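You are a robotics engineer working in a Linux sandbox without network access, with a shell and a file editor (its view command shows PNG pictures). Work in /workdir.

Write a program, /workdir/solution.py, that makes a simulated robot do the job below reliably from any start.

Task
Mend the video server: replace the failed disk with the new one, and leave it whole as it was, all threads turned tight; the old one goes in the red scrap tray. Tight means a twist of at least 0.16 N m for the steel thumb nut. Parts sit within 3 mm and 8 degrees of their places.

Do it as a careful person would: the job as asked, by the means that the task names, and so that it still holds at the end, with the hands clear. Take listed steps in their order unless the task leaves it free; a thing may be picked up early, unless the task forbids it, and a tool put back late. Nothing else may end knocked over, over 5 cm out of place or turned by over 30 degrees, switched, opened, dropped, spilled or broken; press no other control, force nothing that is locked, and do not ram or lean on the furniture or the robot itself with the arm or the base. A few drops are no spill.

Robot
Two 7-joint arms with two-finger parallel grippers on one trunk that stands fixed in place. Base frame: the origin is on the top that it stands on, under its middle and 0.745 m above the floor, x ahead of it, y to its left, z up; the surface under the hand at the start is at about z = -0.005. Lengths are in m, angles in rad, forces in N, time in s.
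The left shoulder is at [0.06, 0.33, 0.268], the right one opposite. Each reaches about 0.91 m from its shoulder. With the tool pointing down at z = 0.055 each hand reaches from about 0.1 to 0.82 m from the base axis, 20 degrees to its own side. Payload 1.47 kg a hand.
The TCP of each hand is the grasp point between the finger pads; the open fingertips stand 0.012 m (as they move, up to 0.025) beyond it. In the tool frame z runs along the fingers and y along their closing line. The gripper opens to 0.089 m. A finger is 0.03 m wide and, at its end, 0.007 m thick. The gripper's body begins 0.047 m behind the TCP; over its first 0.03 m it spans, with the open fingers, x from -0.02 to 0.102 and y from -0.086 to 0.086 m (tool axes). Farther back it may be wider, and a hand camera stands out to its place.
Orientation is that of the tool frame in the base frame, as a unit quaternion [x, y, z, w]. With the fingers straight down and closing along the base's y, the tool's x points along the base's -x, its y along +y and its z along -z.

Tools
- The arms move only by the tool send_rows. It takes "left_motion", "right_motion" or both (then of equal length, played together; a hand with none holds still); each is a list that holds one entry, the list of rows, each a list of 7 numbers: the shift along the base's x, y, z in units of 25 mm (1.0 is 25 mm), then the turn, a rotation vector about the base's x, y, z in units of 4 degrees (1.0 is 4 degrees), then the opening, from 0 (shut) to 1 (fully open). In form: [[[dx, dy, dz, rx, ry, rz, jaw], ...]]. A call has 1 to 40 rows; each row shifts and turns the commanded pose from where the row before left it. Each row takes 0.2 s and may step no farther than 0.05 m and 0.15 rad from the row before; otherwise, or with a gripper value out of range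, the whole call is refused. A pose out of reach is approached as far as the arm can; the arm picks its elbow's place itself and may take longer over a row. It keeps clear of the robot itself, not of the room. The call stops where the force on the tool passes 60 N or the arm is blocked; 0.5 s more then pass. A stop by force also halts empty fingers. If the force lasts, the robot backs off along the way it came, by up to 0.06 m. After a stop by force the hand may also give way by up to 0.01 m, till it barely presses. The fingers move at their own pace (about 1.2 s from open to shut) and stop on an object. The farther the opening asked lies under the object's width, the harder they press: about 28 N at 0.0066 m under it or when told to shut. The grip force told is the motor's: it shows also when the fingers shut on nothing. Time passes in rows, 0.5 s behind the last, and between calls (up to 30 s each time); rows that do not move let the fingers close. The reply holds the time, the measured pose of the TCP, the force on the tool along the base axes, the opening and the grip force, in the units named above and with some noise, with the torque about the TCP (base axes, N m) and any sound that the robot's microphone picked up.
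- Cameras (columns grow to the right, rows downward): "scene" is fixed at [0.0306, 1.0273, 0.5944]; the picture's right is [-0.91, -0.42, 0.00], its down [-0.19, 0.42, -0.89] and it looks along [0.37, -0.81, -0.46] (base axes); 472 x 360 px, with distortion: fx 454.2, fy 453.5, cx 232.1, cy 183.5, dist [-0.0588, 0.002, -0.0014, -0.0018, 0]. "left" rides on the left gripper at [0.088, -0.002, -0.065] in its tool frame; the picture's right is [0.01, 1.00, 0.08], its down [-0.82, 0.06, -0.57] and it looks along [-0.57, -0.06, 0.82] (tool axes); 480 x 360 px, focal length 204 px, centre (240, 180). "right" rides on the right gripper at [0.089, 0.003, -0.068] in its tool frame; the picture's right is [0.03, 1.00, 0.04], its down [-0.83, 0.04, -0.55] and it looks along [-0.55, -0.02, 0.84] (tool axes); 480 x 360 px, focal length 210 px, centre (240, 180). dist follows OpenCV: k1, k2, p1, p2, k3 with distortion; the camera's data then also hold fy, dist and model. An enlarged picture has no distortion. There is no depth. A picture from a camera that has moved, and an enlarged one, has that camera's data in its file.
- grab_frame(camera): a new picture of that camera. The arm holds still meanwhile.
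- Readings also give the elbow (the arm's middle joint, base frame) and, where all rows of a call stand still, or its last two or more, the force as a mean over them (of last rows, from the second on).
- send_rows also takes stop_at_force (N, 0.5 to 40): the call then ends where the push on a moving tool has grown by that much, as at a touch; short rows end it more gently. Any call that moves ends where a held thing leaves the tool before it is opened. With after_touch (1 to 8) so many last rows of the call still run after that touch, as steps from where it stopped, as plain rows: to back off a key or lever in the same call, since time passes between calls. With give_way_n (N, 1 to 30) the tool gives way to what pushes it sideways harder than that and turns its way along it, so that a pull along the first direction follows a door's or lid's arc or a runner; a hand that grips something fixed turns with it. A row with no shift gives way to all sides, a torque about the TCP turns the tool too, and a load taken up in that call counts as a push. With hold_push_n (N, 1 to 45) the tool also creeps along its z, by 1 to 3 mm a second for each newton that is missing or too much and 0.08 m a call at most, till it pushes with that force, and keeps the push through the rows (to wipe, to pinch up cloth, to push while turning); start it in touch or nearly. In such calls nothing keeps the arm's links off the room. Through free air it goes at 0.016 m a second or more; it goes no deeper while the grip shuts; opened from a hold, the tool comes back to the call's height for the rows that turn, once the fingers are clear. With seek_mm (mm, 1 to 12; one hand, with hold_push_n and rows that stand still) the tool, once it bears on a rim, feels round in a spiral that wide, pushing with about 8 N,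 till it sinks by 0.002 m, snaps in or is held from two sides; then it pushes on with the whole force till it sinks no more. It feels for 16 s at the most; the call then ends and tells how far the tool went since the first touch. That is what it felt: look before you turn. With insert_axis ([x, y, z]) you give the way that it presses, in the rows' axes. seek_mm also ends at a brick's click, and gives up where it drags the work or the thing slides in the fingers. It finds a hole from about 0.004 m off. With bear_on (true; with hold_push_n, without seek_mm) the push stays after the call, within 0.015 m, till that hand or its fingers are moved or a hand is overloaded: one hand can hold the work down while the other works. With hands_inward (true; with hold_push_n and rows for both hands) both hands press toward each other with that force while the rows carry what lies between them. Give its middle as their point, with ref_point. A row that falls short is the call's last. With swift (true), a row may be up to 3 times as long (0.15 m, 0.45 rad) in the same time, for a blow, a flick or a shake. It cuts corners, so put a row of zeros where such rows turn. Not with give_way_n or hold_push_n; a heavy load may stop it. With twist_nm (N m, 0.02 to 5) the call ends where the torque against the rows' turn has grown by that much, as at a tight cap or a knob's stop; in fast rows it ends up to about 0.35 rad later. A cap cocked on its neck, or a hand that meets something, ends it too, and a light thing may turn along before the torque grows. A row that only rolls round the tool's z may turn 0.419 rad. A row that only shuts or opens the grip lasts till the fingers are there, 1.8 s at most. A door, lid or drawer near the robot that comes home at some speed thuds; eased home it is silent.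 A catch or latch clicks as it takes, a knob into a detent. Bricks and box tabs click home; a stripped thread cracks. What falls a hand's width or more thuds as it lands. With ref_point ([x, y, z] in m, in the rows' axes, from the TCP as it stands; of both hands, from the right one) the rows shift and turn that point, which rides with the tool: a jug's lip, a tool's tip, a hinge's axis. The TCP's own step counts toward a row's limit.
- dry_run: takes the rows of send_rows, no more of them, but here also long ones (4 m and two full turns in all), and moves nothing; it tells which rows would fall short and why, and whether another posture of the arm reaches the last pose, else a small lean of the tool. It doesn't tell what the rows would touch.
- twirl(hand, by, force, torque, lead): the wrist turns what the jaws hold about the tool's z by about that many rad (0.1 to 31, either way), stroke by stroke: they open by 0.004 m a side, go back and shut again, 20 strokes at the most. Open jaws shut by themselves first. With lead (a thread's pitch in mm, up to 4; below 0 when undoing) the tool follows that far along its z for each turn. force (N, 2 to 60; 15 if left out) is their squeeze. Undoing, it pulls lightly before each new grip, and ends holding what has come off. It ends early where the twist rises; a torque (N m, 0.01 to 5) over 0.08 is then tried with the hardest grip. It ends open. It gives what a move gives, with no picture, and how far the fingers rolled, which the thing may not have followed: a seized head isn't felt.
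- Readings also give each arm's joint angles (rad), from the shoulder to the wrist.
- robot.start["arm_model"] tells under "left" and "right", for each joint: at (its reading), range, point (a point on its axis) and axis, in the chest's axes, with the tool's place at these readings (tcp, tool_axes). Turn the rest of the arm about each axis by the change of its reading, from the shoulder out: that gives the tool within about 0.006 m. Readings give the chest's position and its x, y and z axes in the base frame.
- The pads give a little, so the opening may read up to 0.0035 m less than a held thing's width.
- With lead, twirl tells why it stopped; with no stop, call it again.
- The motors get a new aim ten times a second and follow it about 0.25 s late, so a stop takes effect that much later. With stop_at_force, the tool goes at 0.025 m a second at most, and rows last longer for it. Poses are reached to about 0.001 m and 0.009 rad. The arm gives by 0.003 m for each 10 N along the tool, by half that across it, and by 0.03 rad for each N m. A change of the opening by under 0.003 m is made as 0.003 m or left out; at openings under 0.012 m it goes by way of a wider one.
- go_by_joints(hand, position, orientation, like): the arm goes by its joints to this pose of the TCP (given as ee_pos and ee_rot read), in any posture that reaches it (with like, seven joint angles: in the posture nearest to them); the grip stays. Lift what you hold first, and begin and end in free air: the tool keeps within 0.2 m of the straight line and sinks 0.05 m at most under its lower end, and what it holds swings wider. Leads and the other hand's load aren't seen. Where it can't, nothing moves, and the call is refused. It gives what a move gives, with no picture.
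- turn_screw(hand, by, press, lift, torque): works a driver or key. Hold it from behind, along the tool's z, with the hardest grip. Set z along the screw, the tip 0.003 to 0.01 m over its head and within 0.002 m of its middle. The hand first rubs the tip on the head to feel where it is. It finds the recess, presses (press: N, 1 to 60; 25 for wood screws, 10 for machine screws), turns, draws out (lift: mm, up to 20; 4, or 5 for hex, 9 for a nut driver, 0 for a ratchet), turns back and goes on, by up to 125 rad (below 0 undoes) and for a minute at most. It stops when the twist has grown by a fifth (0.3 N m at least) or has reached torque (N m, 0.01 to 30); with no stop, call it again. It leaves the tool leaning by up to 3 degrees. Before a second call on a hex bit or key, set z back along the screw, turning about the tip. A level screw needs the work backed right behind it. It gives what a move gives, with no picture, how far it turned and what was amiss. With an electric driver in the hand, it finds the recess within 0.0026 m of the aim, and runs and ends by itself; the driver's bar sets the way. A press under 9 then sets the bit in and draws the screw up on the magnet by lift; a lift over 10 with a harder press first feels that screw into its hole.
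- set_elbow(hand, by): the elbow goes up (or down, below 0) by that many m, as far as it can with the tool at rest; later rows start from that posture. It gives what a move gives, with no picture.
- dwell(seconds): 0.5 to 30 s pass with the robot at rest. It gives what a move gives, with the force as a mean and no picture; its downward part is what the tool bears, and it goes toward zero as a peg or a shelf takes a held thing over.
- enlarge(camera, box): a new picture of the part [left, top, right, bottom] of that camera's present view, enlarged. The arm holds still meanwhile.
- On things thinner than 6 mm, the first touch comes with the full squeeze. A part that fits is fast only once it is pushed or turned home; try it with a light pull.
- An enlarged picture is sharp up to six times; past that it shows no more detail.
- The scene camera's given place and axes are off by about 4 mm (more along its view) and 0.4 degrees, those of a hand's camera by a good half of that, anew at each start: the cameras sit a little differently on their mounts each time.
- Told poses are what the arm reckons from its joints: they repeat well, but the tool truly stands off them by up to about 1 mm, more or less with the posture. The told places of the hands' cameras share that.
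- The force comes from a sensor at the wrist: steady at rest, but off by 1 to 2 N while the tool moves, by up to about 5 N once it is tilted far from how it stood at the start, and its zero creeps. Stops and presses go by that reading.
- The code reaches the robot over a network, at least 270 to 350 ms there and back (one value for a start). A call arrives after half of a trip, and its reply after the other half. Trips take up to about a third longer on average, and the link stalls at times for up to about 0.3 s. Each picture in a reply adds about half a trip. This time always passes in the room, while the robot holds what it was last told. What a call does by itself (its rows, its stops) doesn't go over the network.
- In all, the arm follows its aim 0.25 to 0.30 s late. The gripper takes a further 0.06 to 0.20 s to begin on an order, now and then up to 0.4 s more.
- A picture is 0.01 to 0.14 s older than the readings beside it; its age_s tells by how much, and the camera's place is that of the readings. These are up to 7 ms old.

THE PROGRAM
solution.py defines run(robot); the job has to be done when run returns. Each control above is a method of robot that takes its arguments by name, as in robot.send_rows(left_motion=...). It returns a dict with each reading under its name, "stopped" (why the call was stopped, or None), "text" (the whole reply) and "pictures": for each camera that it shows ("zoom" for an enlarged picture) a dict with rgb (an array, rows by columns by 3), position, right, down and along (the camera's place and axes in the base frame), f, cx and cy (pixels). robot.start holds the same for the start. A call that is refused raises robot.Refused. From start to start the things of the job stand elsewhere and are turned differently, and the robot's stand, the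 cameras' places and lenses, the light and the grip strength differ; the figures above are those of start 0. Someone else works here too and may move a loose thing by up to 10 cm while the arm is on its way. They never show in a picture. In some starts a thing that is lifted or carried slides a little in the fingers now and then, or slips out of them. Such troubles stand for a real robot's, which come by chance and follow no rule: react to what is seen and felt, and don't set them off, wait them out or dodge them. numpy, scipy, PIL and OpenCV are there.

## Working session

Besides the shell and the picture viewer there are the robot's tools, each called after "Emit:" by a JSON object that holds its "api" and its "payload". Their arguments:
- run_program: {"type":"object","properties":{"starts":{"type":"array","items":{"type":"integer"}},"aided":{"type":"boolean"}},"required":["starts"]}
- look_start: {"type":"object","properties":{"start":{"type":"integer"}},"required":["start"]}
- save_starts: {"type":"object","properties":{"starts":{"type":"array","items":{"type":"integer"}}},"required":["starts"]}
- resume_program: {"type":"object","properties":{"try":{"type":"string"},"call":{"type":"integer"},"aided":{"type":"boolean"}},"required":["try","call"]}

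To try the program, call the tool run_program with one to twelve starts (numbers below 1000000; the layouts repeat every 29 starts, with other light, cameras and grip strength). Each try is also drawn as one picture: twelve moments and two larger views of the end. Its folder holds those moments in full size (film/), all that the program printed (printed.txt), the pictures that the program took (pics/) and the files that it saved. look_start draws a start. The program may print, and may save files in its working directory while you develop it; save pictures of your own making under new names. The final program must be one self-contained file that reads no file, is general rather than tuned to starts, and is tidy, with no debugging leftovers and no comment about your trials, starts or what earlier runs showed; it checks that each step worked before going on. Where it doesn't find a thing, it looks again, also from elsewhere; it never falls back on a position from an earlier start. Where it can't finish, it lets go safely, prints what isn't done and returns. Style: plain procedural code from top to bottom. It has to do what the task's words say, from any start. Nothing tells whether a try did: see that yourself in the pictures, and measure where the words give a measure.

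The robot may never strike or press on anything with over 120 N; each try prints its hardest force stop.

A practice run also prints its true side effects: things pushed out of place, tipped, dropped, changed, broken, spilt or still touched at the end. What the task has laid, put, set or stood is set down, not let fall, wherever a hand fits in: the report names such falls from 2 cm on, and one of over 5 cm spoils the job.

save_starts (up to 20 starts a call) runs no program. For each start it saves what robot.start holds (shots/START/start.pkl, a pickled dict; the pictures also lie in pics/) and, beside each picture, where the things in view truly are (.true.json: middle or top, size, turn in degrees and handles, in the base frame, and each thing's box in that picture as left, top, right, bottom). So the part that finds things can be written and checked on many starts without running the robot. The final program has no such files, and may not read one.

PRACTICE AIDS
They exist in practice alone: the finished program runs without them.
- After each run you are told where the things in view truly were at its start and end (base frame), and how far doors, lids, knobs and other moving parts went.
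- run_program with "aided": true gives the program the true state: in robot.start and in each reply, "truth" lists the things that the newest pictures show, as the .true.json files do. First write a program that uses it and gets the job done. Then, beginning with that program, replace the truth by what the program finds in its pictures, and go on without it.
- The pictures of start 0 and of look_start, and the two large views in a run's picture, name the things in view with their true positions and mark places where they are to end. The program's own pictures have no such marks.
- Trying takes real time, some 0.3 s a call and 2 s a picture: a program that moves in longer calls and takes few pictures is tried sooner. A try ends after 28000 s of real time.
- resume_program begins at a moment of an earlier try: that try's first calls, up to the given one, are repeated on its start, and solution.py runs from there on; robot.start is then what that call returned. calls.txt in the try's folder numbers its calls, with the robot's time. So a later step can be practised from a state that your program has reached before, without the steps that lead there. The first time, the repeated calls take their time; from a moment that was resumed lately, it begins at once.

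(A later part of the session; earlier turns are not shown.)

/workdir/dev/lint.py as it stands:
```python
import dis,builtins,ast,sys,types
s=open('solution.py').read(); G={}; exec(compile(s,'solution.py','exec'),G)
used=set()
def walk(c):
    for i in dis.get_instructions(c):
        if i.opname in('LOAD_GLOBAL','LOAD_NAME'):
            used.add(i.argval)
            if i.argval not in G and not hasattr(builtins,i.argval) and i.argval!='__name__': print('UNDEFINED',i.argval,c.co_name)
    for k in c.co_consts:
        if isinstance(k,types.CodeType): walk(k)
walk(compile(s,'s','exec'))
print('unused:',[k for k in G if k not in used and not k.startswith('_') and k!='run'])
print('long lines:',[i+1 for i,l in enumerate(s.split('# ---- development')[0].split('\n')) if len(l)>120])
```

View /workdir/dev/s.png

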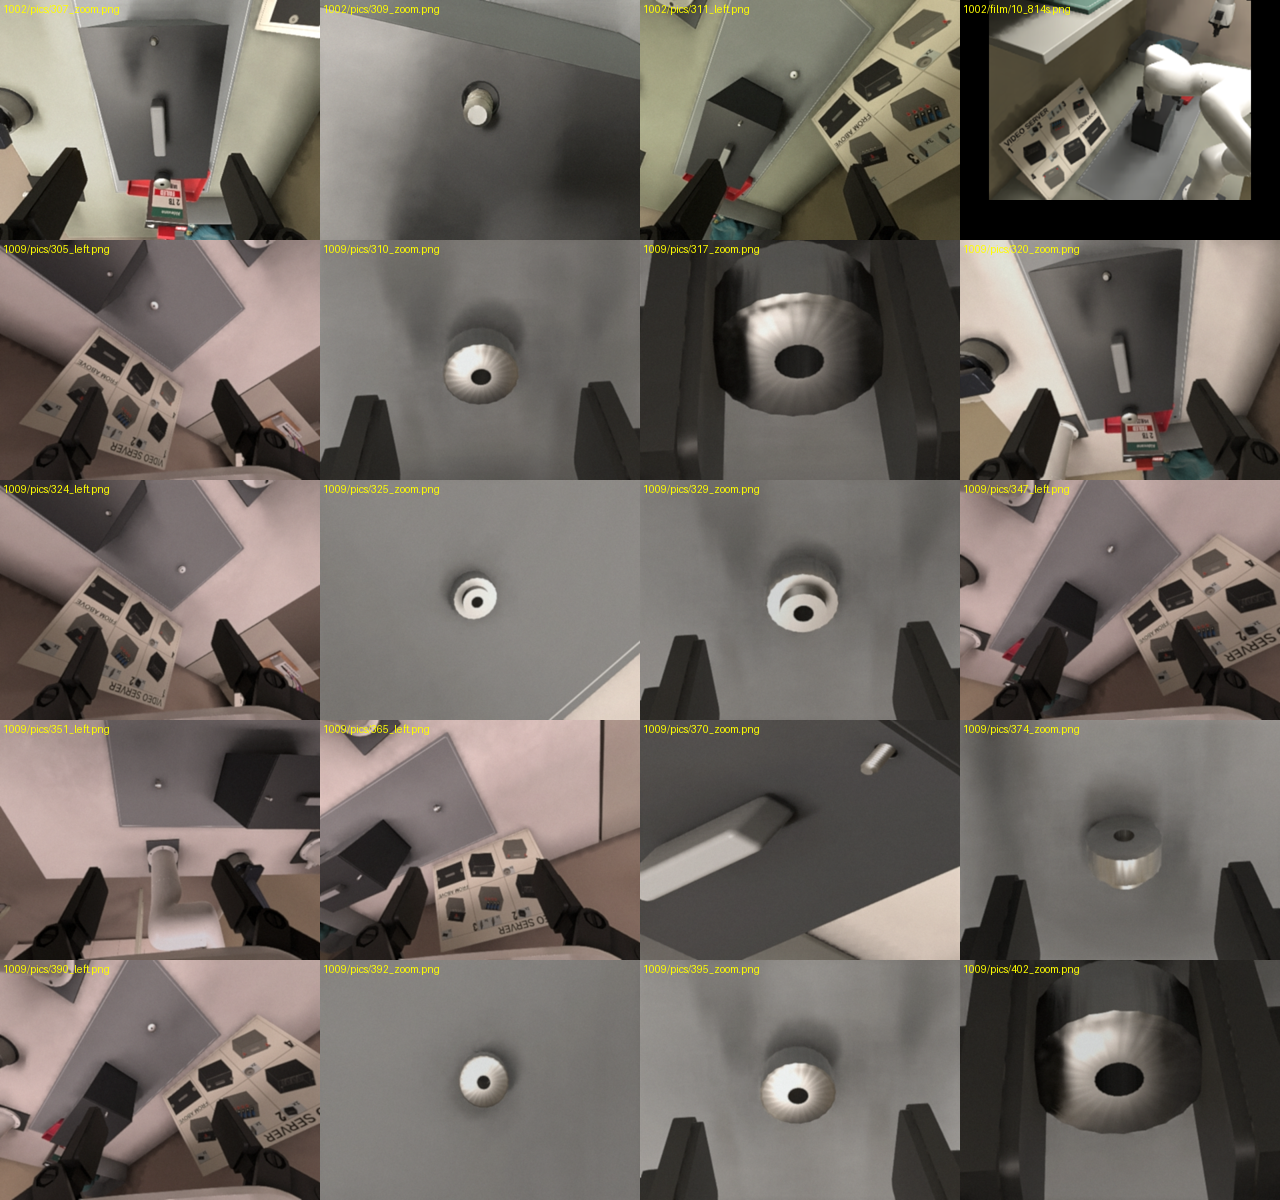

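```bash
cd /workdir && sed -n 760,1160p solution.py; cp solution.py old/solution_final_029.py; cat dev/build.sh; ls src
```

```text
    arm.camera_fix += camera_fix
    arm.board += error
    for levels in (arm.position, arm.place, arm.aim):
        levels[2] -= error


# ---------------------------------------------------------------- nuts

def beside_server(scene, x, y, z):
    """A spot on the free part of the board, to the left of the server."""
    return np.array([max(scene.server[0][0], NEAREST) + x, scene.server[0][1] + y, z])


def over_stud(scene, nut, height):
    return point_of(scene.server, 0, nut.side * STUD_Y, height)


def nut_on_stud(arm, scene, nut, wrist):
    """The top of the nut if it is on its stud, else None."""
    guess = over_stud(scene, nut, NUT_HIGH + THREAD / 2)
    lines = []
    for ahead in (0.06, 0):
        hover(arm, guess, wrist, ahead)
        seen = sight(arm, NUT, (guess, UPRIGHT))
        if seen is None:
            return None
        lines.append(line_of_sight(arm, seen))
    top = solve(lines, 0.001)
    return top if apart(top, guess) < 0.007 else None


def stroke(arm, way, **options):
    """Take a new grip on the nut and turn it through the wrist's range: way 1 undoes it, -1 does it up."""
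    back = yaw_for(arm, arm.position, -way * SWING) - arm.aim[3]
    steps = []
    if abs(back) > 10:
        count = int(abs(back) / 23) + 1
        shift = sideways_ease(arm) - max(arm.aim[2] - arm.taken_at[2], 0) * UP
        steps = [step(0.034), step(0.034, shift)] + [step(0.034, yaw=back / count)] * count + [step(0)]
    part = way * 2 * SWING / 11
    play(arm, steps + [step(0, part * PITCH / 360 * UP, part)] * 11, **options)


def strokes_for(travel_along_stud):
    return travel_along_stud / PITCH * 360 / (2 * SWING)


def unscrew_nut(arm, nut, top):
    grasp(arm, nut, top + NUT_TWIST * UP, arm.aim[3])
    needed = int(strokes_for(NUT_SEATED + THREAD - top[2]))
    for count in range(1, needed + 6):
        stroke(arm, 1)
        level = arm.aim[2]
        if count >= needed:
            if lifts_free(arm, 0.012, 4.0):
                return
            play(arm, [step(0, (level - arm.aim[2]) * UP)])
    raise Trouble(f"the {nut.name} does not come off")


def angles_at_nut(arm, scene, nut, pose, blocked=()):
    """The yaw and pitch at which the hand has room at a loose nut; by choice with its top toward the camera."""
    blocks = [(scene.server[0] - 0.01 * UP, LID_SIZE), (scene.server[0] + HANDLE_SIZE[2] * UP, HANDLE_SIZE)]
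    blocks += [(over_stud(scene, other, STUD_HIGH), [2 * BORE_RADIUS] * 3) for other in scene.nuts]
    blocks += [(other.spot, [2 * NUT_RADIUS] * 3) for other in scene.nuts if other is not nut]

    def merit(angles):
        points = pose[0] + (HAND_OUTLINE + FINGER_OUTLINE) @ turned(*angles).T
        room = min(clearance((points - top) @ scene.server[1], size) for top, size in blocks)
        behind = scene.server[0][0] + FREE_BEHIND - points[:, 0].max()
        tried = sum(abs(wrap(angles[0] - yaw)) < 40 for yaw in blocked)
        return min(room, behind, 0.008) - 0.0002 * abs(angles[1]) - 0.02 * tried

    yaws = list(angles_of(scene.server[1])[0] + 270 - np.arange(0, 360, 15))
    if 20 < tilt_of(pose[1]) < 160:
        yaws = [heading(-pose[1][:, 2]), heading(pose[1][:, 2])] + yaws
    return max(((yaw, pitch) for yaw in yaws for pitch in (0, MOST_BACK)
                if abs(wrist_angle(arm, pose[0], yaw)) < SWING_LIMIT), key=merit)


def reach_loose_nut(arm, scene, nut):
    """Find the nut and bring the open fingers close over it. Gives its pose as seen from there."""
    blocked = []
    for cam, _ in views(arm, nut.spot):
        pose = spot_loose_nut(arm, scene, nut, cam)
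        if pose is None:
            continue
        yaw, pitch = angles_at_nut(arm, scene, nut, pose, blocked)
        spot = point_of((pose[0], turned(yaw, pitch)), z=TIP)
        travel(arm, at_level(spot, CLEAR), yaw, 0.05, (pitch, 0))
        if lower(arm, spot[2] + 0.03, force=3.0):
            blocked.append(yaw)
            continue
        pose, support = sight_loose_nut(arm, pose[0], SHIFT_SPIN)
        if support > 0.4:
            return pose
    raise Trouble(f"the {nut.name} was not found within reach")


def pick_up_nut(arm, scene, nut):
    """Grip a loose nut upright. One that lies badly is first taken to the free board and tipped up in stages."""
    for _ in range(6):
        wheel, turn = reach_loose_nut(arm, scene, nut)
        upright, yaw, lean = tilt_of(turn) < 20, arm.aim[3], (arm.aim[4], 0)
        spot = point_of((wheel, arm.turn), 0 if upright else -0.005, 0, TIP - WHEEL_HIGH)
        travel(arm, at_level(spot, arm.aim[2]), yaw, nut.opening, lean)
        ready = land(arm, spot[2], 0.004, force=3.0) and upright and tilt_of(arm.turn) < 10
        level = arm.position[2] - TIP + NUT_HIGH + NUT_GRIP
        grasp(arm, nut, at_level(spot, level), yaw, lean, 0.002 if ready else 0.009)
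        if not lifts_free(arm, 0.009, 4.0):
            raise Trouble(f"the {nut.name} is not loose")
        if ready:
            return
        ahead, _, up = turn[:, 2] @ arm.turn
        pitch = np.clip(20 + wrap(heading((up, -ahead)) - 20), MOST_BACK, MOST_AHEAD)
        travel(arm, beside_server(scene, 0, 0.3, CLEAR), 90)
        set_down(arm, at_level(arm.aim, TIP), 90, (pitch, 0))
        rise(arm, CLEAR)
        move(arm, arm.aim[:3], (arm.aim[3], 0, 0))
    raise Trouble(f"the {nut.name} could not be stood upright")


def take_nut_off(arm, scene, nut):
    scene.server = find(arm, SEATED_LID, scene.server, 90)
    top = nut_on_stud(arm, scene, nut, -SWING)
    if top is None:
        pick_up_nut(arm, scene, nut)
    else:
        unscrew_nut(arm, nut, top)
    rest = beside_server(scene, 0.03 * nut.side, 0.195, NUT_HIGH + NUT_GRIP)
    set_down(arm, rest, angles_at_nut(arm, scene, nut, (rest, UPRIGHT))[0])


def set_nut_on_stud(arm, scene, nut):
    pick_up_nut(arm, scene, nut)
    held = must_sight(arm, HELD_NUT, (arm.position - NUT_GRIP * UP, UPRIGHT), reach=0.005)
    in_hand = (held[0] - arm.position) @ arm.turn
    stud = over_stud(scene, nut, STUD_HIGH)
    travel(arm, at_level(stud, CLEAR), yaw_for(arm, stud, SWING))
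    stud = must_sight(arm, STUD, (stud, UPRIGHT), reach=0.006)[0]
    held = sight(arm, HELD_NUT, (arm.position + arm.turn @ in_hand, UPRIGHT), reach=0.005)
    if held is None or apart(held[0], arm.position + arm.turn @ in_hand) > 0.001:
        set_down(arm, point_of(scene.server, 0.035, 0.06 * nut.side, NUT_HIGH + NUT_GRIP), arm.aim[3])
        raise Trouble(f"the {nut.name} slid in the fingers")
    bring(arm, held, (stud + (NUT_HIGH + 0.004) * UP, UPRIGHT))
    for force in (3.0, 4.0, 5.0, 5.0):
        if land(arm, NUT_SEATED + THREAD + NUT_GRIP, 0.002, force):
            let_go(arm)
            return
        play(arm, [step(0, sideways_ease(arm))])
    raise Trouble(f"the {nut.name} did not go onto its stud")


def screw_nut_tight(arm, nut, top):
    """Tells whether the nut took well over the twist asked for, with the fingertips clear of the lid."""
    grasp(arm, nut, top + NUT_TWIST * UP, arm.aim[3])
    for _ in range(int(strokes_for(min(top[2] - NUT_SEATED, THREAD)) - 0.5)):
        stroke(arm, -1, twist_nm=1.5 * TIGHT)
        if arm.stopped:
            break
    arm.holds = None
    for margin in (1.9, 1.6, 1.4, 1.2):
        read(arm, arm.robot.twirl(hand=arm.name, by=15.0, force=25.0, torque=margin * TIGHT, lead=1000 * PITCH))
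        arm.aim[:4] = arm.place[:4]
        tight = "rose to the torque" in arm.text and arm.position[2] - TIP > LID_LEVEL + 0.002
        move(arm, at_level(top, NUT_SEATED + NUT_TWIST), jaw=nut.opening)
        if tight:
            break
    rise(arm, CLEAR)
    return tight


def put_nut_on(arm, scene, nut):
    scene.server = find(arm, SEATED_LID, scene.server, 270)
    top = nut_on_stud(arm, scene, nut, SWING)
    if top is None:
        set_nut_on_stud(arm, scene, nut)
        top = nut_on_stud(arm, scene, nut, SWING)
    if top is None:
        raise Trouble(f"the {nut.name} did not stay on its stud")
    tight = screw_nut_tight(arm, nut, top)
    if feel_level(arm, at_level(top, NUT_SEATED), arm.aim[3], 0.012) > NUT_SEATED + 0.0015:
        take_nut_off(arm, scene, nut)
        raise Trouble(f"the {nut.name} did not run down to the lid")
    if not tight:
        raise Trouble(f"the {nut.name} did not get tight")


# ---------------------------------------------------------------- lid

def pick_up_lid(arm, scene, guess):
    pose = find(arm, LOOSE_LID, guess, 90, scene.lid.spot, (LID_SIZE[2], LID_LEVEL + STUD_HIGH / 2))
    yaw, *lean = angles_of(pose[1] @ turned(90))
    grasp(arm, scene.lid, point_of(pose, 0, -0.01, LID_GRIP), yaw, lean if tilt_of(pose[1]) > 2.5 else (0, 0))
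    if not lifts_free(arm, 0.015, 10.0):
        raise Trouble("the lid is stuck")


def take_lid_off(arm, scene):
    pick_up_lid(arm, scene, scene.server)
    leftmost = max(nut.spot[1] for nut in scene.nuts) - scene.server[0][1]
    set_down(arm, beside_server(scene, 0, max(leftmost + 0.13, 0.28), LID_SIZE[2] + LID_GRIP), 90)


def put_lid_on(arm, scene):
    if apart(scene.lid.spot, scene.server[0]) < LID_SIZE[1]:
        take_lid_off(arm, scene)
    scene.server = find(arm, OPEN_SERVER, scene.server, 90)
    yaw = angles_of(scene.server[1])[0] + 90
    studs = []
    for nut in scene.nuts:
        stud = over_stud(scene, nut, STUD_HIGH)
        travel(arm, at_level(stud, CLEAR), yaw, 0.06)
        studs.append(must_sight(arm, STUD, (stud, UPRIGHT), reach=0.008)[0])
    scene.server = at_level(np.mean(studs, axis=0), LID_LEVEL), turned(heading(studs[0] - studs[1]) - 90)
    pick_up_lid(arm, scene, (at_level(scene.lid.spot + (0, 0.01, 0), LID_SIZE[2]), UPRIGHT))
    travel(arm, at_level(point_of(scene.server, 0, -0.01), CLEAR), yaw)
    seen = must_sight(arm, HELD_LID, (at_level(scene.server[0], CLEAR - LID_GRIP), scene.server[1]), reach=0.03)
    bring(arm, as_gripped(arm, seen, 90), (scene.server[0] + 0.02 * UP, scene.server[1]))
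    level = arm.aim[2] - 0.02
    for _ in range(3):
        if land(arm, level, 0.004, force=7.0) or must_sight(arm, HELD_LID, scene.server)[0][2] < LID_LEVEL + 0.003:
            let_go(arm)
            return
        play(arm, [step(0, way * shift * arm.turn[:, 0], way * twist)
                   for shift, twist in ((0, 1.0), (0.0015, 0)) for way in (1, -1, -1, 1)])
    raise Trouble("the lid did not go over the studs")


# ---------------------------------------------------------------- disks

def bay_pose(server, y, way=0):
    return point_of(server, 0, y, -DISK_SUNK), server[1] @ turned(way)


def feel_tab(arm, pose, yaw):
    """The level of a disk's top face."""
    return feel_level(arm, point_of(pose, z=TAB_SIZE[2]), yaw, 0.012) - TAB_SIZE[2]


def grip_way(arm, *poses):
    """Which of the two ways round, 0 or 180, leaves the wrist most room at all of these poses."""
    return min((0, 180), key=lambda way: max(abs(wrist_angle(arm, spot, angles_of(turn)[0] + way))
                                             for spot, turn in poses))


def grasp_standing_disk(arm, scene, disk, goal):
    """Gives the way round in which the hand holds it."""
    spot, turn = find_standing_disk(arm, scene, disk)
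    yaw = easy_yaw(arm, spot, 270 + wrap(angles_of(turn)[0], 180))
    level = feel_tab(arm, (spot, turn), yaw)
    travel(arm, at_level(spot, CLEAR), yaw, JAW_OPEN)
    pose = must_sight(arm, DISK, (at_level(spot, level), turn), swing=180)
    way = grip_way(arm, pose, goal)
    grasp(arm, disk, pose[0] + DISK_GRIP * UP, angles_of(pose[1])[0] + way)
    return way


def grasp_disk_in_bay(arm, scene, disk, way):
    pose = bay_pose(scene.server, *scene.bay)
    yaw = angles_of(pose[1])[0] + way
    level = feel_tab(arm, pose, yaw)
    scene.seat_level = min(scene.seat_level, level)
    grasp(arm, disk, at_level(pose[0], level + DISK_GRIP), yaw)


def look_into_server(arm, scene):
    """Measure the open server, leaving out the bay that is worked on. Gives a picture of the bays."""
    bays = [y for y in BAY_Y if scene.bay is None or y != scene.bay[0]]
    scene.server = find(arm, open_server_part(bays), scene.server, 270)
    return picture(arm, bay_pose(scene.server, 0)[0], 0.08)


def find_failed_disk(arm, scene):
    cam = look_into_server(arm, scene)
    colour, y = max((RED * tab_colour(cam, bay_pose(scene.server, y)), y) for y in BAY_Y)
    if colour < 0.15:
        raise Trouble("no disk is marked as failed")
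    scene.bay = y, max((0, 180), key=lambda way: refine(cam, arrow_edges, bay_pose(scene.server, y, way), SLIDE, 4)[1])
    scene.new.spot = point_of(scene.server, y=-0.2)


def scrap_failed_disk(arm, scene):
    tray = find_tray(arm, point_of(scene.server, y=-0.32))
    cam = look_into_server(arm, scene)
    bay = bay_pose(scene.server, *scene.bay)
    if RED * tab_colour(cam, bay) > 0.15:
        way = grip_way(arm, bay, tray)
        grasp_disk_in_bay(arm, scene, scene.failed, way)
        if not strain(arm, 1, 52.0, "pop"):
            raise Trouble("the failed disk is stuck")
    else:
        way = grasp_standing_disk(arm, scene, scene.failed, tray)
    rise(arm, HIGH)
    set_down(arm, point_of(tray, z=DISK_SIZE[2] + DISK_GRIP), angles_of(tray[1])[0] + way)
    rise(arm, CLEAR)
    if apart(find_tray(arm, tray[0])[0], scene.failed.spot) > 0.05:
        raise Trouble("the failed disk is not in the tray")


def insert_new_disk(arm, scene):
    bay = bay_pose(scene.server, *scene.bay)
    way = grasp_standing_disk(arm, scene, scene.new, bay)
    rise(arm, HIGH)
    travel(arm, at_level(bay[0], HIGH), angles_of(bay[1])[0] + way)
    in_view = open_server_part([y for y in BAY_Y if abs(y - scene.bay[0]) > 0.05])
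    scene.server = unless_moved(scene.server, must_sight(arm, in_view, scene.server))
    bay = bay_pose(scene.server, *scene.bay)
    seen = must_sight(arm, HELD_DISK, (arm.position - DISK_GRIP * UP, bay[1]), reach=0.008, swing=0)
    held = unless_moved((arm.position - DISK_GRIP * UP, arm.turn @ turned(way)), as_gripped(arm, seen, way))
    bring(arm, held, (bay[0] + (DISK_SIZE[2] + 0.03) * UP, bay[1]))
    level = arm.aim[2] - DISK_SIZE[2] - 0.03
    for _ in range(4):
        if land(arm, level, 0.009, force=12.0):
            return
        play(arm, [step(0, 2 * sideways_ease(arm) + 0.012 * UP)])
    raise Trouble("the new disk did not go into its bay")


def fit_new_disk(arm, scene):
    look_into_server(arm, scene)
    bay = bay_pose(scene.server, *scene.bay)
    if apart(scene.new.spot, bay[0]) > 0.02:
        insert_new_disk(arm, scene)
    else:
        grasp_disk_in_bay(arm, scene, scene.new, grip_way(arm, bay))
    snapped = strain(arm, -1, 48.0, "snap")
    let_go(arm)
    rise(arm, CLEAR - 0.025)
    proud = feel_tab(arm, bay_pose(scene.server, *scene.bay), arm.aim[3]) - scene.seat_level
    if proud > (0.001 if snapped else 0.0006):
        raise Trouble("the new disk is not home")


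# ---------------------------------------------------------------- the job

def duck(arm):
    move(arm, at_level(arm.position, min(arm.position[2], OVERLOOK)))


def park(arm):
    spot = np.array([0.32, 0.07 + arm.side * 0.41, 0.33])
    travel(arm, spot, easy_yaw(arm, spot, -90 * arm.side))


def make_scene():
    """What is known of the things; until they are seen they are sought straight ahead."""
    ahead = np.array([NEAREST, 0.05, LID_LEVEL])
    nut = partial(SimpleNamespace, spot=np.zeros(3), width=2 * NUT_RADIUS, opening=0.036, carried_at=CLEAR)
    disk = partial(SimpleNamespace, spot=ahead, width=TAB_SIZE[1], opening=0.022, carried_at=HIGH)
    return SimpleNamespace(
        server=(ahead, UPRIGHT), bay=None, seat_level=np.inf,
        nuts=(nut(name="left nut", side=1), nut(name="right nut", side=-1)),
        lid=SimpleNamespace(name="lid", spot=ahead, width=HANDLE_SIZE[0], opening=0.036, carried_at=CLEAR),
        failed=disk(name="failed disk", colour=RED), new=disk(name="new disk", colour=BLUE))


def attempt(name, action, arm, *things):
    for _ in range(TRIES):
        try:
            back_off(arm)
            action(arm, *things)
            return True
        except (Trouble, arm.robot.Refused) as trouble:
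            print(f"{name}: {trouble}")
    return False


def run(robot):
    left, right, scene = make_arm(robot, LEFT), make_arm(robot, RIGHT), make_scene()
    left_nut, right_nut = scene.nuts
    steps = [
        ("lowering the left hand", duck, left),
        ("parking the left hand", park, left),
        ("lowering the right hand", duck, right),
        ("gauging the right hand", calibrate, right, scene),
        ("parking the right hand", park, right),
        ("gauging the left hand", calibrate, left, scene),
        ("taking off the left nut", take_nut_off, left, scene, left_nut),
        ("taking off the right nut", take_nut_off, left, scene, right_nut),
        ("taking off the lid", take_lid_off, left, scene),
        ("parking the left hand", park, left),
        ("finding the failed disk", find_failed_disk, right, scene),
        ("scrapping the failed disk", scrap_failed_disk, right, scene),
        ("fitting the new disk", fit_new_disk, right, scene),
        ("parking the right hand", park, right),
        ("putting on the lid", put_lid_on, left, scene),
        ("screwing on the right nut", put_nut_on, left, scene, right_nut),
        ("screwing on the left nut", put_nut_on, left, scene, left_nut),
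    ]
    while steps and attempt(*steps[0]):
        steps.pop(0)
    for arm in (left, right):
        attempt(f"parking the {arm.name} hand", park, arm)
    print("Not done: " + ", ".join(name for name, *_ in steps) if steps else "The server is mended.")
#!/bin/sh
cd /workdir
if [ "$1" = final ]; then cat src/*.py > solution.py; else cat src/*.py dev/tail.py $1 > solution.py; fi
python3 -c "import ast;ast.parse(open('solution.py').read())" && wc -l solution.py
python3 dev/lint.py; python3 dev/mock.py
a_head.py
b_geom.py
c_vision.py
d_arm.py
e_find.py
f_task.py
```

```bash
cd /workdir && cat dev/tail.py | head -80; sh dev/build.sh
```

```text
# ---- development logging
import warnings as _w; _w.simplefilter("ignore")
import sys as _sys, time as _time, traceback as _tb
_LOG = open("log.txt", "w"); _ST = {"t": 0, "n": 0, "truth": []}
def _log(*a):
    print(f"{_ST['n']:3d} {_ST['t']:4.0f}", *a, file=_LOG, flush=True)
def _mm(v): return "(" + ",".join(f"{1000*x:.1f}" for x in v) + ")"
def _f1(v, n=1): return "(" + ",".join(f"{x:.{n}f}" for x in v) + ")"
def _chain():
    f = _sys._getframe(2); out = []
    while f and f.f_code.co_name != "run":
        n = f.f_code.co_name
        if not n.startswith(("_", "<")) and n not in ("play",): out.append(n)
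        f = f.f_back
    return out
class _Spy:
    def __init__(s, r): s._r = r
    def __getattr__(s, k):
        v = getattr(s._r, k)
        if k in ("start", "Refused") or not callable(v): return v
        def _call(**kw):
            r = v(**kw); _ST["n"] += 1
            if "time_s" in r: _ST["t"] = r["time_s"]
            if r.get("truth") and k in ("grab_frame", "enlarge"):
                _ST["truth"] = r["truth"]
                for t in r["truth"]:
                    if "centre" in t and t["name"] in ("video server", "server lid", "new disk", "failed disk", "steel thumb nut"):
                        _log("  TRUTH", t["name"], t["centre"], t.get("yaw"), t.get("tilt"))
            return r
        return _call
_read = read
def read(arm, reply):
    _read(arm, reply)
    ex = [l[:400 if "passed its limit" in l else 90] for l in reply["text"].split("\n") if not l.startswith(("chest", "right_", "left_", "time", "stops so")) and "joints allow" not in l]
    ex = ["STOP" + e.split("row")[1][:3] if "changed by as much" in e else e for e in ex]
    _log("M", arm.name[0], "<".join(_chain()[:2]), _mm(arm.position), _f1(arm.place[3:]), "F" + _f1(arm.force), f"T{reply[arm.name+'_ft_torque'][2]:.2f} w{1000*arm.width:.1f}", "|".join(ex) if _ST["n"] else "")
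_match = match
def match(cam, model, centre, *a, **k):
    t = _time.process_time(); found = _match(cam, model, centre, *a, **k)
    p = found[0][0]
    _log("V", getattr(model, "__name__", "partial"), _mm(p[0]), "d" + _mm(p[0] - centre), _f1(angles_of(p[1])), _f1([f[1] for f in found], 2), f"{_time.process_time()-t:.1f}s")
    return found
def _spy(name):
    fn = globals()[name]
    def _wrapped(*a, **k):
        out = fn(*a, **k)
        if name == "calibrate": _log("R calibrate", a[0].name, _mm(a[0].camera_fix), f"board {1000*a[0].board:.1f}")
        elif name == "sight_loose_nut": _log("R", name, _mm(out[0][0]), f"tilt {tilt_of(out[0][1]):.0f} to {heading(out[0][1][:,2]):.0f} s {out[1]:.2f}")
        elif name == "angles_at_nut": _log("R", name, _f1(out))
        elif isinstance(out, tuple) and len(out) == 2 and getattr(out[1], "shape", 0) == (3, 3): _log("R", name, _mm(out[0]), _f1(angles_of(out[1])), f"tilt {tilt_of(out[1]):.0f} to {heading(out[1][:,2]):.0f}")
        elif isinstance(out, float): _log("R", name, f"{out:.4f}")
        elif isinstance(out, np.ndarray): _log("R", name, _mm(out))
        else: _log("R", name, out)
        return out
    globals()[name] = _wrapped
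for _n in ("calibrate", "feel_level", "tray_in", "tab_colour", "sight_loose_nut", "nut_on_stud", "angles_at_nut"): _spy(_n)
def _init(self, *a):
    Exception.__init__(self, *a); _log("X TROUBLE", *a)
Trouble.__init__ = _init
_run = run
def run(robot):
    try:
        _run(_Spy(robot))
    except Exception:
        _log("X CRASH", _tb.format_exc()); print("CRASH", _tb.format_exc()[-100:])
1221 solution.py
unused: []
long lines: []
mock: 220 calls 561s: The server is mended.
mock faults ok
```

Emit:
{"api": "run_program", "payload": {"starts": [1009]}}

```text
start 1009: the program ran to its end; ended at 897 s after 307 calls; force stops 0; side effects: none; picture: runs/030_start1009/film.png
truly, at the start (base frame, m): server lid middle [0.345, 0.051, 0.2], turned -94.0 degrees; new disk middle [0.333, -0.138, 0.087], turned 86.0 degrees; steel thumb nut middle [0.352, 0.145, 0.199], turned -94.0 degrees; steel thumb nut middle [0.339, -0.043, 0.199], turned -94.0 degrees; red scrap tray top [0.337, -0.286, 0.007], turned 76.0 degrees; video server middle [0.345, 0.051, 0.102], turned -94.0 degrees; green kitting board middle [0.53, 0.039, 0.732], turned -94.0 degrees; red scrap tray middle [0.337, -0.286, 0.021], turned 76.0 degrees; terminal block middle [0.446, 0.282, 0.745], turned -94.0 degrees; terminal block middle [0.448, 0.319, 0.745], turned -94.0 degrees; grey kitting board middle [0.345, 0.051, 0.018], turned -94.0 degrees; terminal block middle [0.451, 0.356, 0.745], turned -94.0 degrees
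truly, at the end (base frame, m): server lid middle [0.347, 0.052, 0.2], turned -94.0 degrees; steel thumb nut middle [0.352, 0.145, 0.199], turned -23.0 degrees; steel thumb nut middle [0.339, -0.042, 0.199], turned -143.0 degrees; failed disk middle [0.336, -0.285, 0.091], turned -104.0 degrees; red scrap tray top [0.337, -0.286, 0.007], turned 76.0 degrees; red scrap tray middle [0.337, -0.286, 0.021], turned 76.0 degrees; teal t-shirt middle [0.49, -0.565, 0.038], its own corners (two of the hem, then the upper outer ends) [[0.481, -0.694, -0.001], [0.468, -0.552, -0.002], [0.61, -0.673, -0.002], [0.424, -0.637, -0.002]], the middle of its top edge [0.53, -0.435, 0.001], 13% lying open; grey tote middle [0.51, -0.566, 0.041], turned -4.0 degrees; server leaflet middle [0.655, 0.347, 0.125], turned -96.0 degrees
The server is mended.
```

```bash
cd /workdir && sed -n 1,300p runs/029_start1009/calls.txt | awk '{printf "%s:%s:%.1f ", $1, substr($4,1,1), $2-p; p=$2}'; echo; cat > solution.py <<'E'
def run(robot):
    for line in robot.start["text"].split("\n"):
        if not line.startswith(("chest", "right_j", "right_el", "left_j", "left_el")):
            print(line)
E
```

```text
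1:s:1.1 2:s:7.7 3:s:1.1 4:s:2.1 5:g:0.3 6:s:3.4 7:e:0.3 8:s:4.3 9:e:0.3 10:s:4.3 11:e:0.3 12:s:1.5 13:e:0.3 14:s:2.1 15:s:1.7 16:s:4.1 17:s:1.0 18:s:1.1 19:s:1.0 20:s:1.3 21:s:2.5 22:s:2.8 23:s:1.1 24:s:1.1 25:s:1.1 26:s:3.5 27:s:7.5 28:g:0.3 29:s:2.8 30:e:0.3 31:s:4.3 32:e:0.3 33:s:4.3 34:e:0.3 35:s:1.4 36:e:0.4 37:s:1.8 38:s:1.8 39:s:3.2 40:s:1.2 41:s:1.1 42:s:1.3 43:s:1.3 44:s:2.6 45:s:2.8 46:s:1.1 47:s:1.0 48:s:1.1 49:s:5.7 50:e:0.3 51:s:2.7 52:e:0.3 53:s:1.7 54:e:0.3 55:s:1.6 56:s:2.8 57:s:1.7 58:s:3.1 59:s:7.0 60:s:7.3 61:s:7.0 62:s:7.3 63:s:7.1 64:s:7.1 65:s:7.2 66:s:7.3 67:s:2.5 68:s:1.2 69:s:1.9 70:s:11.3 71:s:2.2 72:s:1.1 73:s:2.3 74:s:2.6 75:s:5.5 76:e:0.3 77:s:3.3 78:e:0.3 79:s:1.5 80:e:0.3 81:s:1.7 82:s:2.7 83:s:1.7 84:s:3.3 85:s:7.8 86:s:7.0 87:s:7.3 88:s:7.3 89:s:7.3 90:s:7.0 91:s:6.9 92:s:7.3 93:s:2.4 94:s:1.3 95:s:3.4 96:s:11.3 97:s:2.4 98:s:1.1 99:s:1.4 100:s:2.5 101:s:5.5 102:e:0.4 103:s:1.8 104:s:2.9 105:s:1.6 106:s:2.8 107:s:1.4 108:s:1.0 109:s:3.7 110:s:11.1 111:s:1.6 112:s:1.1 113:s:1.5 114:s:2.4 115:s:5.5 116:s:6.3 117:e:0.3 118:e:0.6 119:s:3.7 120:g:0.3 121:s:3.6 122:e:0.4 123:e:0.6 124:s:4.2 125:s:2.5 126:s:3.6 127:s:1.1 128:s:1.1 129:s:1.6 130:s:2.9 131:s:1.7 132:s:1.1 133:s:1.0 134:s:1.1 135:s:1.1 136:s:1.0 137:s:1.1 138:s:1.1 139:s:2.5 140:s:4.4 141:s:10.8 142:s:1.4 143:s:1.0 144:s:1.9 145:s:1.6 146:s:4.7 147:g:0.3 148:s:3.2 149:e:0.4 150:e:0.6 151:s:3.0 152:g:0.3 153:s:3.5 154:s:2.9 155:s:3.7 156:s:1.1 157:s:1.1 158:s:1.2 159:s:1.1 160:e:0.3 161:s:3.6 162:s:4.6 163:s:1.6 164:s:2.9 165:s:5.4 166:e:0.4 167:g:0.5 168:s:1.5 169:s:10.1 170:s:1.1 171:s:1.0 172:s:1.1 173:s:1.0 174:s:1.1 175:s:1.5 176:s:1.5 177:s:1.3 178:s:1.6 179:s:1.7 180:s:3.6 181:s:1.0 182:s:1.1 183:s:1.2 184:s:7.7 185:s:5.5 186:e:0.2 187:s:2.1 188:e:0.3 189:s:2.1 190:e:0.3 191:s:3.0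 192:e:0.3 193:s:1.9 194:s:10.4 195:s:1.6 196:s:2.9 197:s:2.7 198:s:3.8 199:g:0.3 200:s:1.5 201:s:3.3 202:s:1.1 203:s:2.1 204:s:1.2 205:s:5.5 206:e:0.4 207:s:2.9 208:e:0.3 209:s:7.3 210:g:0.3 211:e:0.6 212:s:7.1 213:s:9.0 214:e:0.3 215:s:2.1 216:s:3.4 217:s:1.1 218:s:1.1 219:s:1.7 220:s:2.1 221:e:0.4 222:s:3.0 223:s:3.3 224:e:0.4 225:e:0.5 226:s:1.6 227:s:2.3 228:s:1.0 229:s:1.5 230:s:1.3 231:s:1.2 232:e:0.3 233:s:1.5 234:e:0.3 235:s:1.6 236:s:2.6 237:s:1.6 238:s:3.1 239:s:7.7 240:s:7.0 241:s:7.2 242:s:7.1 243:s:7.1 244:s:6.8 245:s:7.3 246:t:24.6 247:s:1.1 248:s:1.3 249:s:1.6 250:s:1.7 251:s:3.6 252:s:1.1 253:s:1.0 254:s:1.1 255:s:6.3 256:e:0.3 257:s:1.5 258:e:0.3 259:s:7.1 260:g:0.3 261:e:0.6 262:s:7.0 263:s:9.0 264:e:0.3 265:s:1.7 266:s:3.6 267:s:1.1 268:s:1.0 269:s:1.7 270:s:2.1 271:e:0.3 272:s:3.1 273:s:2.0 274:e:0.3 275:s:1.5 276:e:0.3 277:s:7.0 278:g:0.4 279:e:0.5 280:s:7.1 281:s:9.0 282:e:0.3 283:s:2.0 284:s:2.9 285:s:1.1 286:s:1.0 287:s:1.7 288:s:2.1 289:s:2.9 290:s:5.5 291:s:2.7 292:s:11.3 293:s:2.5 294:s:1.1 295:s:1.4 296:s:2.5 297:s:2.8 298:s:6.5 299:g:0.3 300:e:0.6 
```

Emit:
{"api": "resume_program", "payload": {"try": "029_start1009", "call": 292}}

```text
start 1009: the program ran to its end; ended at 812 s after 0 calls; force stops 1, the hardest at 60 N; side effects: nvr nut0 is still touched; picture: runs/031_start1009/film.png
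truly, at the start (base frame, m): server lid middle [0.345, 0.051, 0.2], turned -94.0 degrees; new disk middle [0.333, -0.138, 0.087], turned 86.0 degrees; steel thumb nut middle [0.352, 0.145, 0.199], turned -94.0 degrees; steel thumb nut middle [0.339, -0.043, 0.199], turned -94.0 degrees; red scrap tray top [0.337, -0.286, 0.007], turned 76.0 degrees; video server middle [0.345, 0.051, 0.102], turned -94.0 degrees; green kitting board middle [0.53, 0.039, 0.732], turned -94.0 degrees; red scrap tray middle [0.337, -0.286, 0.021], turned 76.0 degrees; terminal block middle [0.446, 0.282, 0.745], turned -94.0 degrees; terminal block middle [0.448, 0.319, 0.745], turned -94.0 degrees; grey kitting board middle [0.345, 0.051, 0.018], turned -94.0 degrees; terminal block middle [0.451, 0.356, 0.745], turned -94.0 degrees
truly, at the end (base frame, m): server lid middle [0.346, 0.051, 0.2], turned -94.0 degrees; new disk middle [0.344, 0.034, 0.099], turned -94.0 degrees; steel thumb nut middle [0.346, 0.335, 0.025], turned -175.0 degrees; steel thumb nut middle [0.339, -0.042, 0.199], turned -29.0 degrees; failed disk middle [0.337, -0.285, 0.091], turned -104.0 degrees; red scrap tray top [0.337, -0.286, 0.007], turned 76.0 degrees; server leaflet middle [0.655, 0.347, 0.125], turned -96.0 degrees; video server middle [0.345, 0.052, 0.102], turned -94.0 degrees; grey kitting board middle [0.345, 0.051, 0.018], turned -94.0 degrees; red scrap tray middle [0.337, -0.286, 0.021], turned 76.0 degrees; teal t-shirt middle [0.49, -0.565, 0.038], its own corners (two of the hem, then the upper outer ends) [[0.481, -0.694, -0.001], [0.468, -0.552, -0.002], [0.61, -0.673, -0.002], [0.424, -0.637, -0.002]], the middle of its top edge [0.53, -0.435, 0.001], 13% lying open; grey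 tote middle [0.51, -0.566, 0.041], turned -4.0 degrees
time_s: 811.4
left_ee_pos: [0.3456, 0.352, 0.0347]
left_ee_rot: [-0.579, 0.582, -0.404, -0.403]
left_wrist_force: [0.5, 0.1, -0.2]
left_ft_torque: [0.03, -0.06, -0.03]
left_grip_width: 0.0231
left_grip_force: 28.2
right_ee_pos: [0.3201, -0.3398, 0.3319]
right_ee_rot: [-0.707, 0.707, -0.001, 0.0]
right_wrist_force: [1.2, 0.4, 0.2]
right_ft_torque: [-0.05, 0.17, -0.01]
right_grip_width: 0.0
right_grip_force: 22.9
left joints allow a turn about the tool's z of: [1.571, -5.934]
stops so far: 1, the hardest at 60 N
```

Emit:
{"api": "resume_program", "payload": {"try": "029_start1009", "call": 175}}

```text
start 1009: the program ran to its end; ended at 475 s after 0 calls; force stops 1, the hardest at 60 N; side effects: nvr disk2 is still touched; picture: runs/032_start1009/film.png
truly, at the start (base frame, m): server lid middle [0.345, 0.051, 0.2], turned -94.0 degrees; new disk middle [0.333, -0.138, 0.087], turned 86.0 degrees; steel thumb nut middle [0.352, 0.145, 0.199], turned -94.0 degrees; steel thumb nut middle [0.339, -0.043, 0.199], turned -94.0 degrees; red scrap tray top [0.337, -0.286, 0.007], turned 76.0 degrees; video server middle [0.345, 0.051, 0.102], turned -94.0 degrees; green kitting board middle [0.53, 0.039, 0.732], turned -94.0 degrees; red scrap tray middle [0.337, -0.286, 0.021], turned 76.0 degrees; terminal block middle [0.446, 0.282, 0.745], turned -94.0 degrees; terminal block middle [0.448, 0.319, 0.745], turned -94.0 degrees; grey kitting board middle [0.345, 0.051, 0.018], turned -94.0 degrees; terminal block middle [0.451, 0.356, 0.745], turned -94.0 degrees
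truly, at the end (base frame, m): server lid middle [0.345, 0.386, 0.015], turned -90.0 degrees; server disk middle [0.349, 0.105, 0.099], turned -94.0 degrees; server disk middle [0.347, 0.07, 0.099], turned -94.0 degrees; new disk middle [0.344, 0.034, 0.099], turned -94.0 degrees; server disk middle [0.342, -0.002, 0.099], turned -94.0 degrees; steel thumb nut middle [0.375, 0.247, 0.011], turned -10.0 degrees; steel thumb nut middle [0.316, 0.245, 0.011], turned 12.0 degrees; failed disk middle [0.337, -0.285, 0.091], turned -104.0 degrees; red scrap tray top [0.337, -0.286, 0.007], turned 76.0 degrees; video server middle [0.345, 0.052, 0.102], turned -94.0 degrees; grey kitting board middle [0.345, 0.051, 0.018], turned -94.0 degrees; red scrap tray middle [0.337, -0.286, 0.021], turned 76.0 degrees; server leaflet middle [0.655, 0.347, 0.125], turned -96.0 degrees
time_s: 475.2
left_ee_pos: [0.3202, 0.4798, 0.3324]
left_ee_rot: [0.706, 0.708, -0.002, -0.001]
left_wrist_force: [0.2, 0.0, 0.2]
left_ft_torque: [0.0, -0.02, 0.0]
left_grip_width: 0.0357
left_grip_force: 0.1
right_ee_pos: [0.3433, 0.034, 0.1961]
right_ee_rot: [0.031, 0.999, 0.0, -0.003]
right_wrist_force: [1.8, 1.7, -4.9]
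right_ft_torque: [0.1, 0.06, -0.08]
right_grip_width: 0.012
right_grip_force: 28.1
right joints allow a turn about the tool's z of: [5.934, -0.873]
stops so far: 1, the hardest at 60 N
```

```bash
cd /workdir && grep -n "strain" runs/030_start1009/log.txt | cut -c1-220; echo; for d in runs/027_* runs/028_*; do echo -n "$d: "; grep "strain<fit" $d/log.txt | sed -E 's/.*F\([^,]*,[^,]*,([^)]*)\).*w[0-9.]+ ?(.*)/\1\2/' | cut -c1-30 | tr '\n' ' '; echo; done
```

```text
150:134  388 M r strain<scrap_failed_disk (344.0,33.4,186.2) (176.2,-0.0,-0.1) F(2.7,2.6,-5.0) T0.03 w12.0 
151:135  389 M r strain<scrap_failed_disk (344.0,33.4,186.2) (176.2,-0.0,-0.1) F(2.5,5.0,-10.3) T0.00 w12.0 
152:136  390 M r strain<scrap_failed_disk (344.0,33.4,186.2) (176.3,0.0,0.1) F(2.0,2.8,-14.1) T0.00 w12.0 
153:137  391 M r strain<scrap_failed_disk (344.0,33.5,186.2) (176.3,0.0,0.2) F(3.7,5.4,-19.5) T0.02 w12.0 
154:138  392 M r strain<scrap_failed_disk (344.0,33.6,186.3) (176.2,0.0,0.5) F(3.2,3.0,-22.7) T0.04 w12.0 
155:139  393 M r strain<scrap_failed_disk (344.0,33.6,186.3) (176.2,0.0,0.6) F(3.1,5.5,-27.9) T0.01 w12.0 
156:140  394 M r strain<scrap_failed_disk (346.2,35.7,203.3) (176.2,-0.4,0.6) F(-0.3,-3.8,-10.8) T0.33 w12.0 heard: pop
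192:173  477 M r strain<fit_new_disk (344.4,33.8,187.5) (356.2,-0.0,-0.1) F(0.2,-1.6,4.0) T0.01 w12.0 
193:174  478 M r strain<fit_new_disk (344.9,34.2,187.3) (356.2,0.1,-0.0) F(-0.7,-1.9,8.6) T0.01 w12.0 
194:175  479 M r strain<fit_new_disk (344.9,34.8,187.0) (356.2,0.1,-0.0) F(-1.5,-4.3,14.8) T0.07 w12.0 
195:176  480 M r strain<fit_new_disk (344.9,34.8,186.8) (356.2,0.1,0.2) F(-1.8,-3.6,19.8) T0.05 w12.0 
196:177  482 M r strain<fit_new_disk (343.8,33.6,186.2) (356.2,0.0,0.2) F(-8.2,-10.1,28.5) T0.05 w12.0 heard: snap
197:178  483 M r strain<fit_new_disk (343.8,33.5,186.3) (356.2,0.0,0.2) F(1.6,1.5,-5.8) T-0.04 w12.0 

runs/027_start100: 7.2 11.9 15.3 19.6 24.4 28.8heard: snap 0.3 
runs/027_start102: 3.7 8.6 11.7 17.5heard: snap -2.5 
runs/027_start103: 2.8 7.6 11.0 14.9 20.1heard: snap -4.0 
runs/027_start104: 3.3 9.7 14.4 21.3heard: snap -4.5 
runs/027_start105: 6.1 11.0 14.1 17.8 21.9 26.3heard: snap 0.4 
runs/027_start106: 5.8 9.7 14.7 17.6 21.6 27.6heard: snap -1.4 
runs/027_start107: 4.8 9.9 14.6 20.0heard: snap 0.9 
runs/027_start108: 7.3 12.8 19.2heard: snap 0.7 
runs/027_start110: 4.2 14.3heard: snap -3.4 
runs/027_start111: 2.9 9.2heard: snap -3.0 
runs/027_start112: 7.6 11.3 15.6 20.9 26.3heard: snap 1.0 
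runs/027_start113: 5.8 10.4 15.0 19.3 24.1 30.1heard: snap -1.2 
runs/028_start201: 4.2 9.1 15.2heard: snap -2.9 
runs/028_start202: 7.4 10.7 15.9 20.8 24.8 29.0heard: snap 0.7 
runs/028_start203: 5.3 10.0 14.5 18.9 22.9 27.9 29.3 32.7 37.8 41.6 45.9 49.6 -1.5 
runs/028_start204: 4.6 7.8 12.9 16.5 20.4 24.4 26.2 29.3 33.6 37.4 41.2 44.8 48.9 -4.9 
runs/028_start205: 4.8 9.3 14.3 17.7 22.6 27.3heard: snap 0.2 
runs/028_start206: 1.9 4.9 9.8heard: snap -5.1 
runs/028_start207: 5.4 10.0 14.6heard: snap 1.2 
runs/028_start208: 6.5 11.5 14.9 20.0heard: snap 0.7 
runs/028_start209: 3.6 10.8 14.7 20.0 25.3 30.7 36.1 41.7 45.9 51.6 -5.0 
runs/028_start211: 6.2 9.6 14.0 18.8 23.0heard: snap 0.1 
runs/028_start212: 4.4 9.1 15.2 23.4heard: snap -2.3 
runs/028_start214: 5.6 10.1 13.3 17.4 22.1heard: snap 0.4 
```

Emit:
{"api": "resume_program", "payload": {"try": "029_start1009", "call": 138}}

```text
start 1009: the program ran to its end; ended at 387 s after 0 calls; force stops 1, the hardest at 60 N; side effects: nvr failed is still touched; picture: runs/033_start1009/film.png
truly, at the start (base frame, m): server lid middle [0.345, 0.051, 0.2], turned -94.0 degrees; new disk middle [0.333, -0.138, 0.087], turned 86.0 degrees; steel thumb nut middle [0.352, 0.145, 0.199], turned -94.0 degrees; steel thumb nut middle [0.339, -0.043, 0.199], turned -94.0 degrees; red scrap tray top [0.337, -0.286, 0.007], turned 76.0 degrees; video server middle [0.345, 0.051, 0.102], turned -94.0 degrees; green kitting board middle [0.53, 0.039, 0.732], turned -94.0 degrees; red scrap tray middle [0.337, -0.286, 0.021], turned 76.0 degrees; terminal block middle [0.446, 0.282, 0.745], turned -94.0 degrees; terminal block middle [0.448, 0.319, 0.745], turned -94.0 degrees; grey kitting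 board middle [0.345, 0.051, 0.018], turned -94.0 degrees; terminal block middle [0.451, 0.356, 0.745], turned -94.0 degrees
truly, at the end (base frame, m): server lid middle [0.345, 0.386, 0.015], turned -90.0 degrees; server disk middle [0.349, 0.105, 0.099], turned -94.0 degrees; server disk middle [0.346, 0.069, 0.099], turned -94.0 degrees; new disk middle [0.333, -0.138, 0.087], turned 86.0 degrees; server disk middle [0.342, -0.003, 0.099], turned -94.0 degrees; steel thumb nut middle [0.375, 0.247, 0.011], turned -10.0 degrees; steel thumb nut middle [0.316, 0.245, 0.011], turned 12.0 degrees; failed disk middle [0.345, 0.034, 0.117], turned -94.0 degrees; red scrap tray top [0.337, -0.286, 0.007], turned 76.0 degrees; video server middle [0.345, 0.051, 0.102], turned -94.0 degrees; grey kitting board middle [0.345, 0.051, 0.018], turned -94.0 degrees; red scrap tray middle [0.337, -0.286, 0.021], turned 76.0 degrees; server leaflet middle [0.655, 0.347, 0.125], turned -96.0 degrees
time_s: 386.8
left_ee_pos: [0.3203, 0.4798, 0.3325]
left_ee_rot: [0.706, 0.708, -0.002, -0.001]
left_wrist_force: [0.1, -0.1, 0.7]
left_ft_torque: [0.02, -0.02, 0.02]
left_grip_width: 0.0357
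left_grip_force: 0.1
right_ee_pos: [0.3455, 0.0358, 0.2056]
right_ee_rot: [0.999, -0.032, -0.002, 0.005]
right_wrist_force: [-1.0, -2.5, -9.5]
right_ft_torque: [-0.1, 0.12, 0.01]
right_grip_width: 0.012
right_grip_force: 28.1
right joints allow a turn about the tool's z of: [2.094, -4.014]
heard: pop
stops so far: 1, the hardest at 60 N
```

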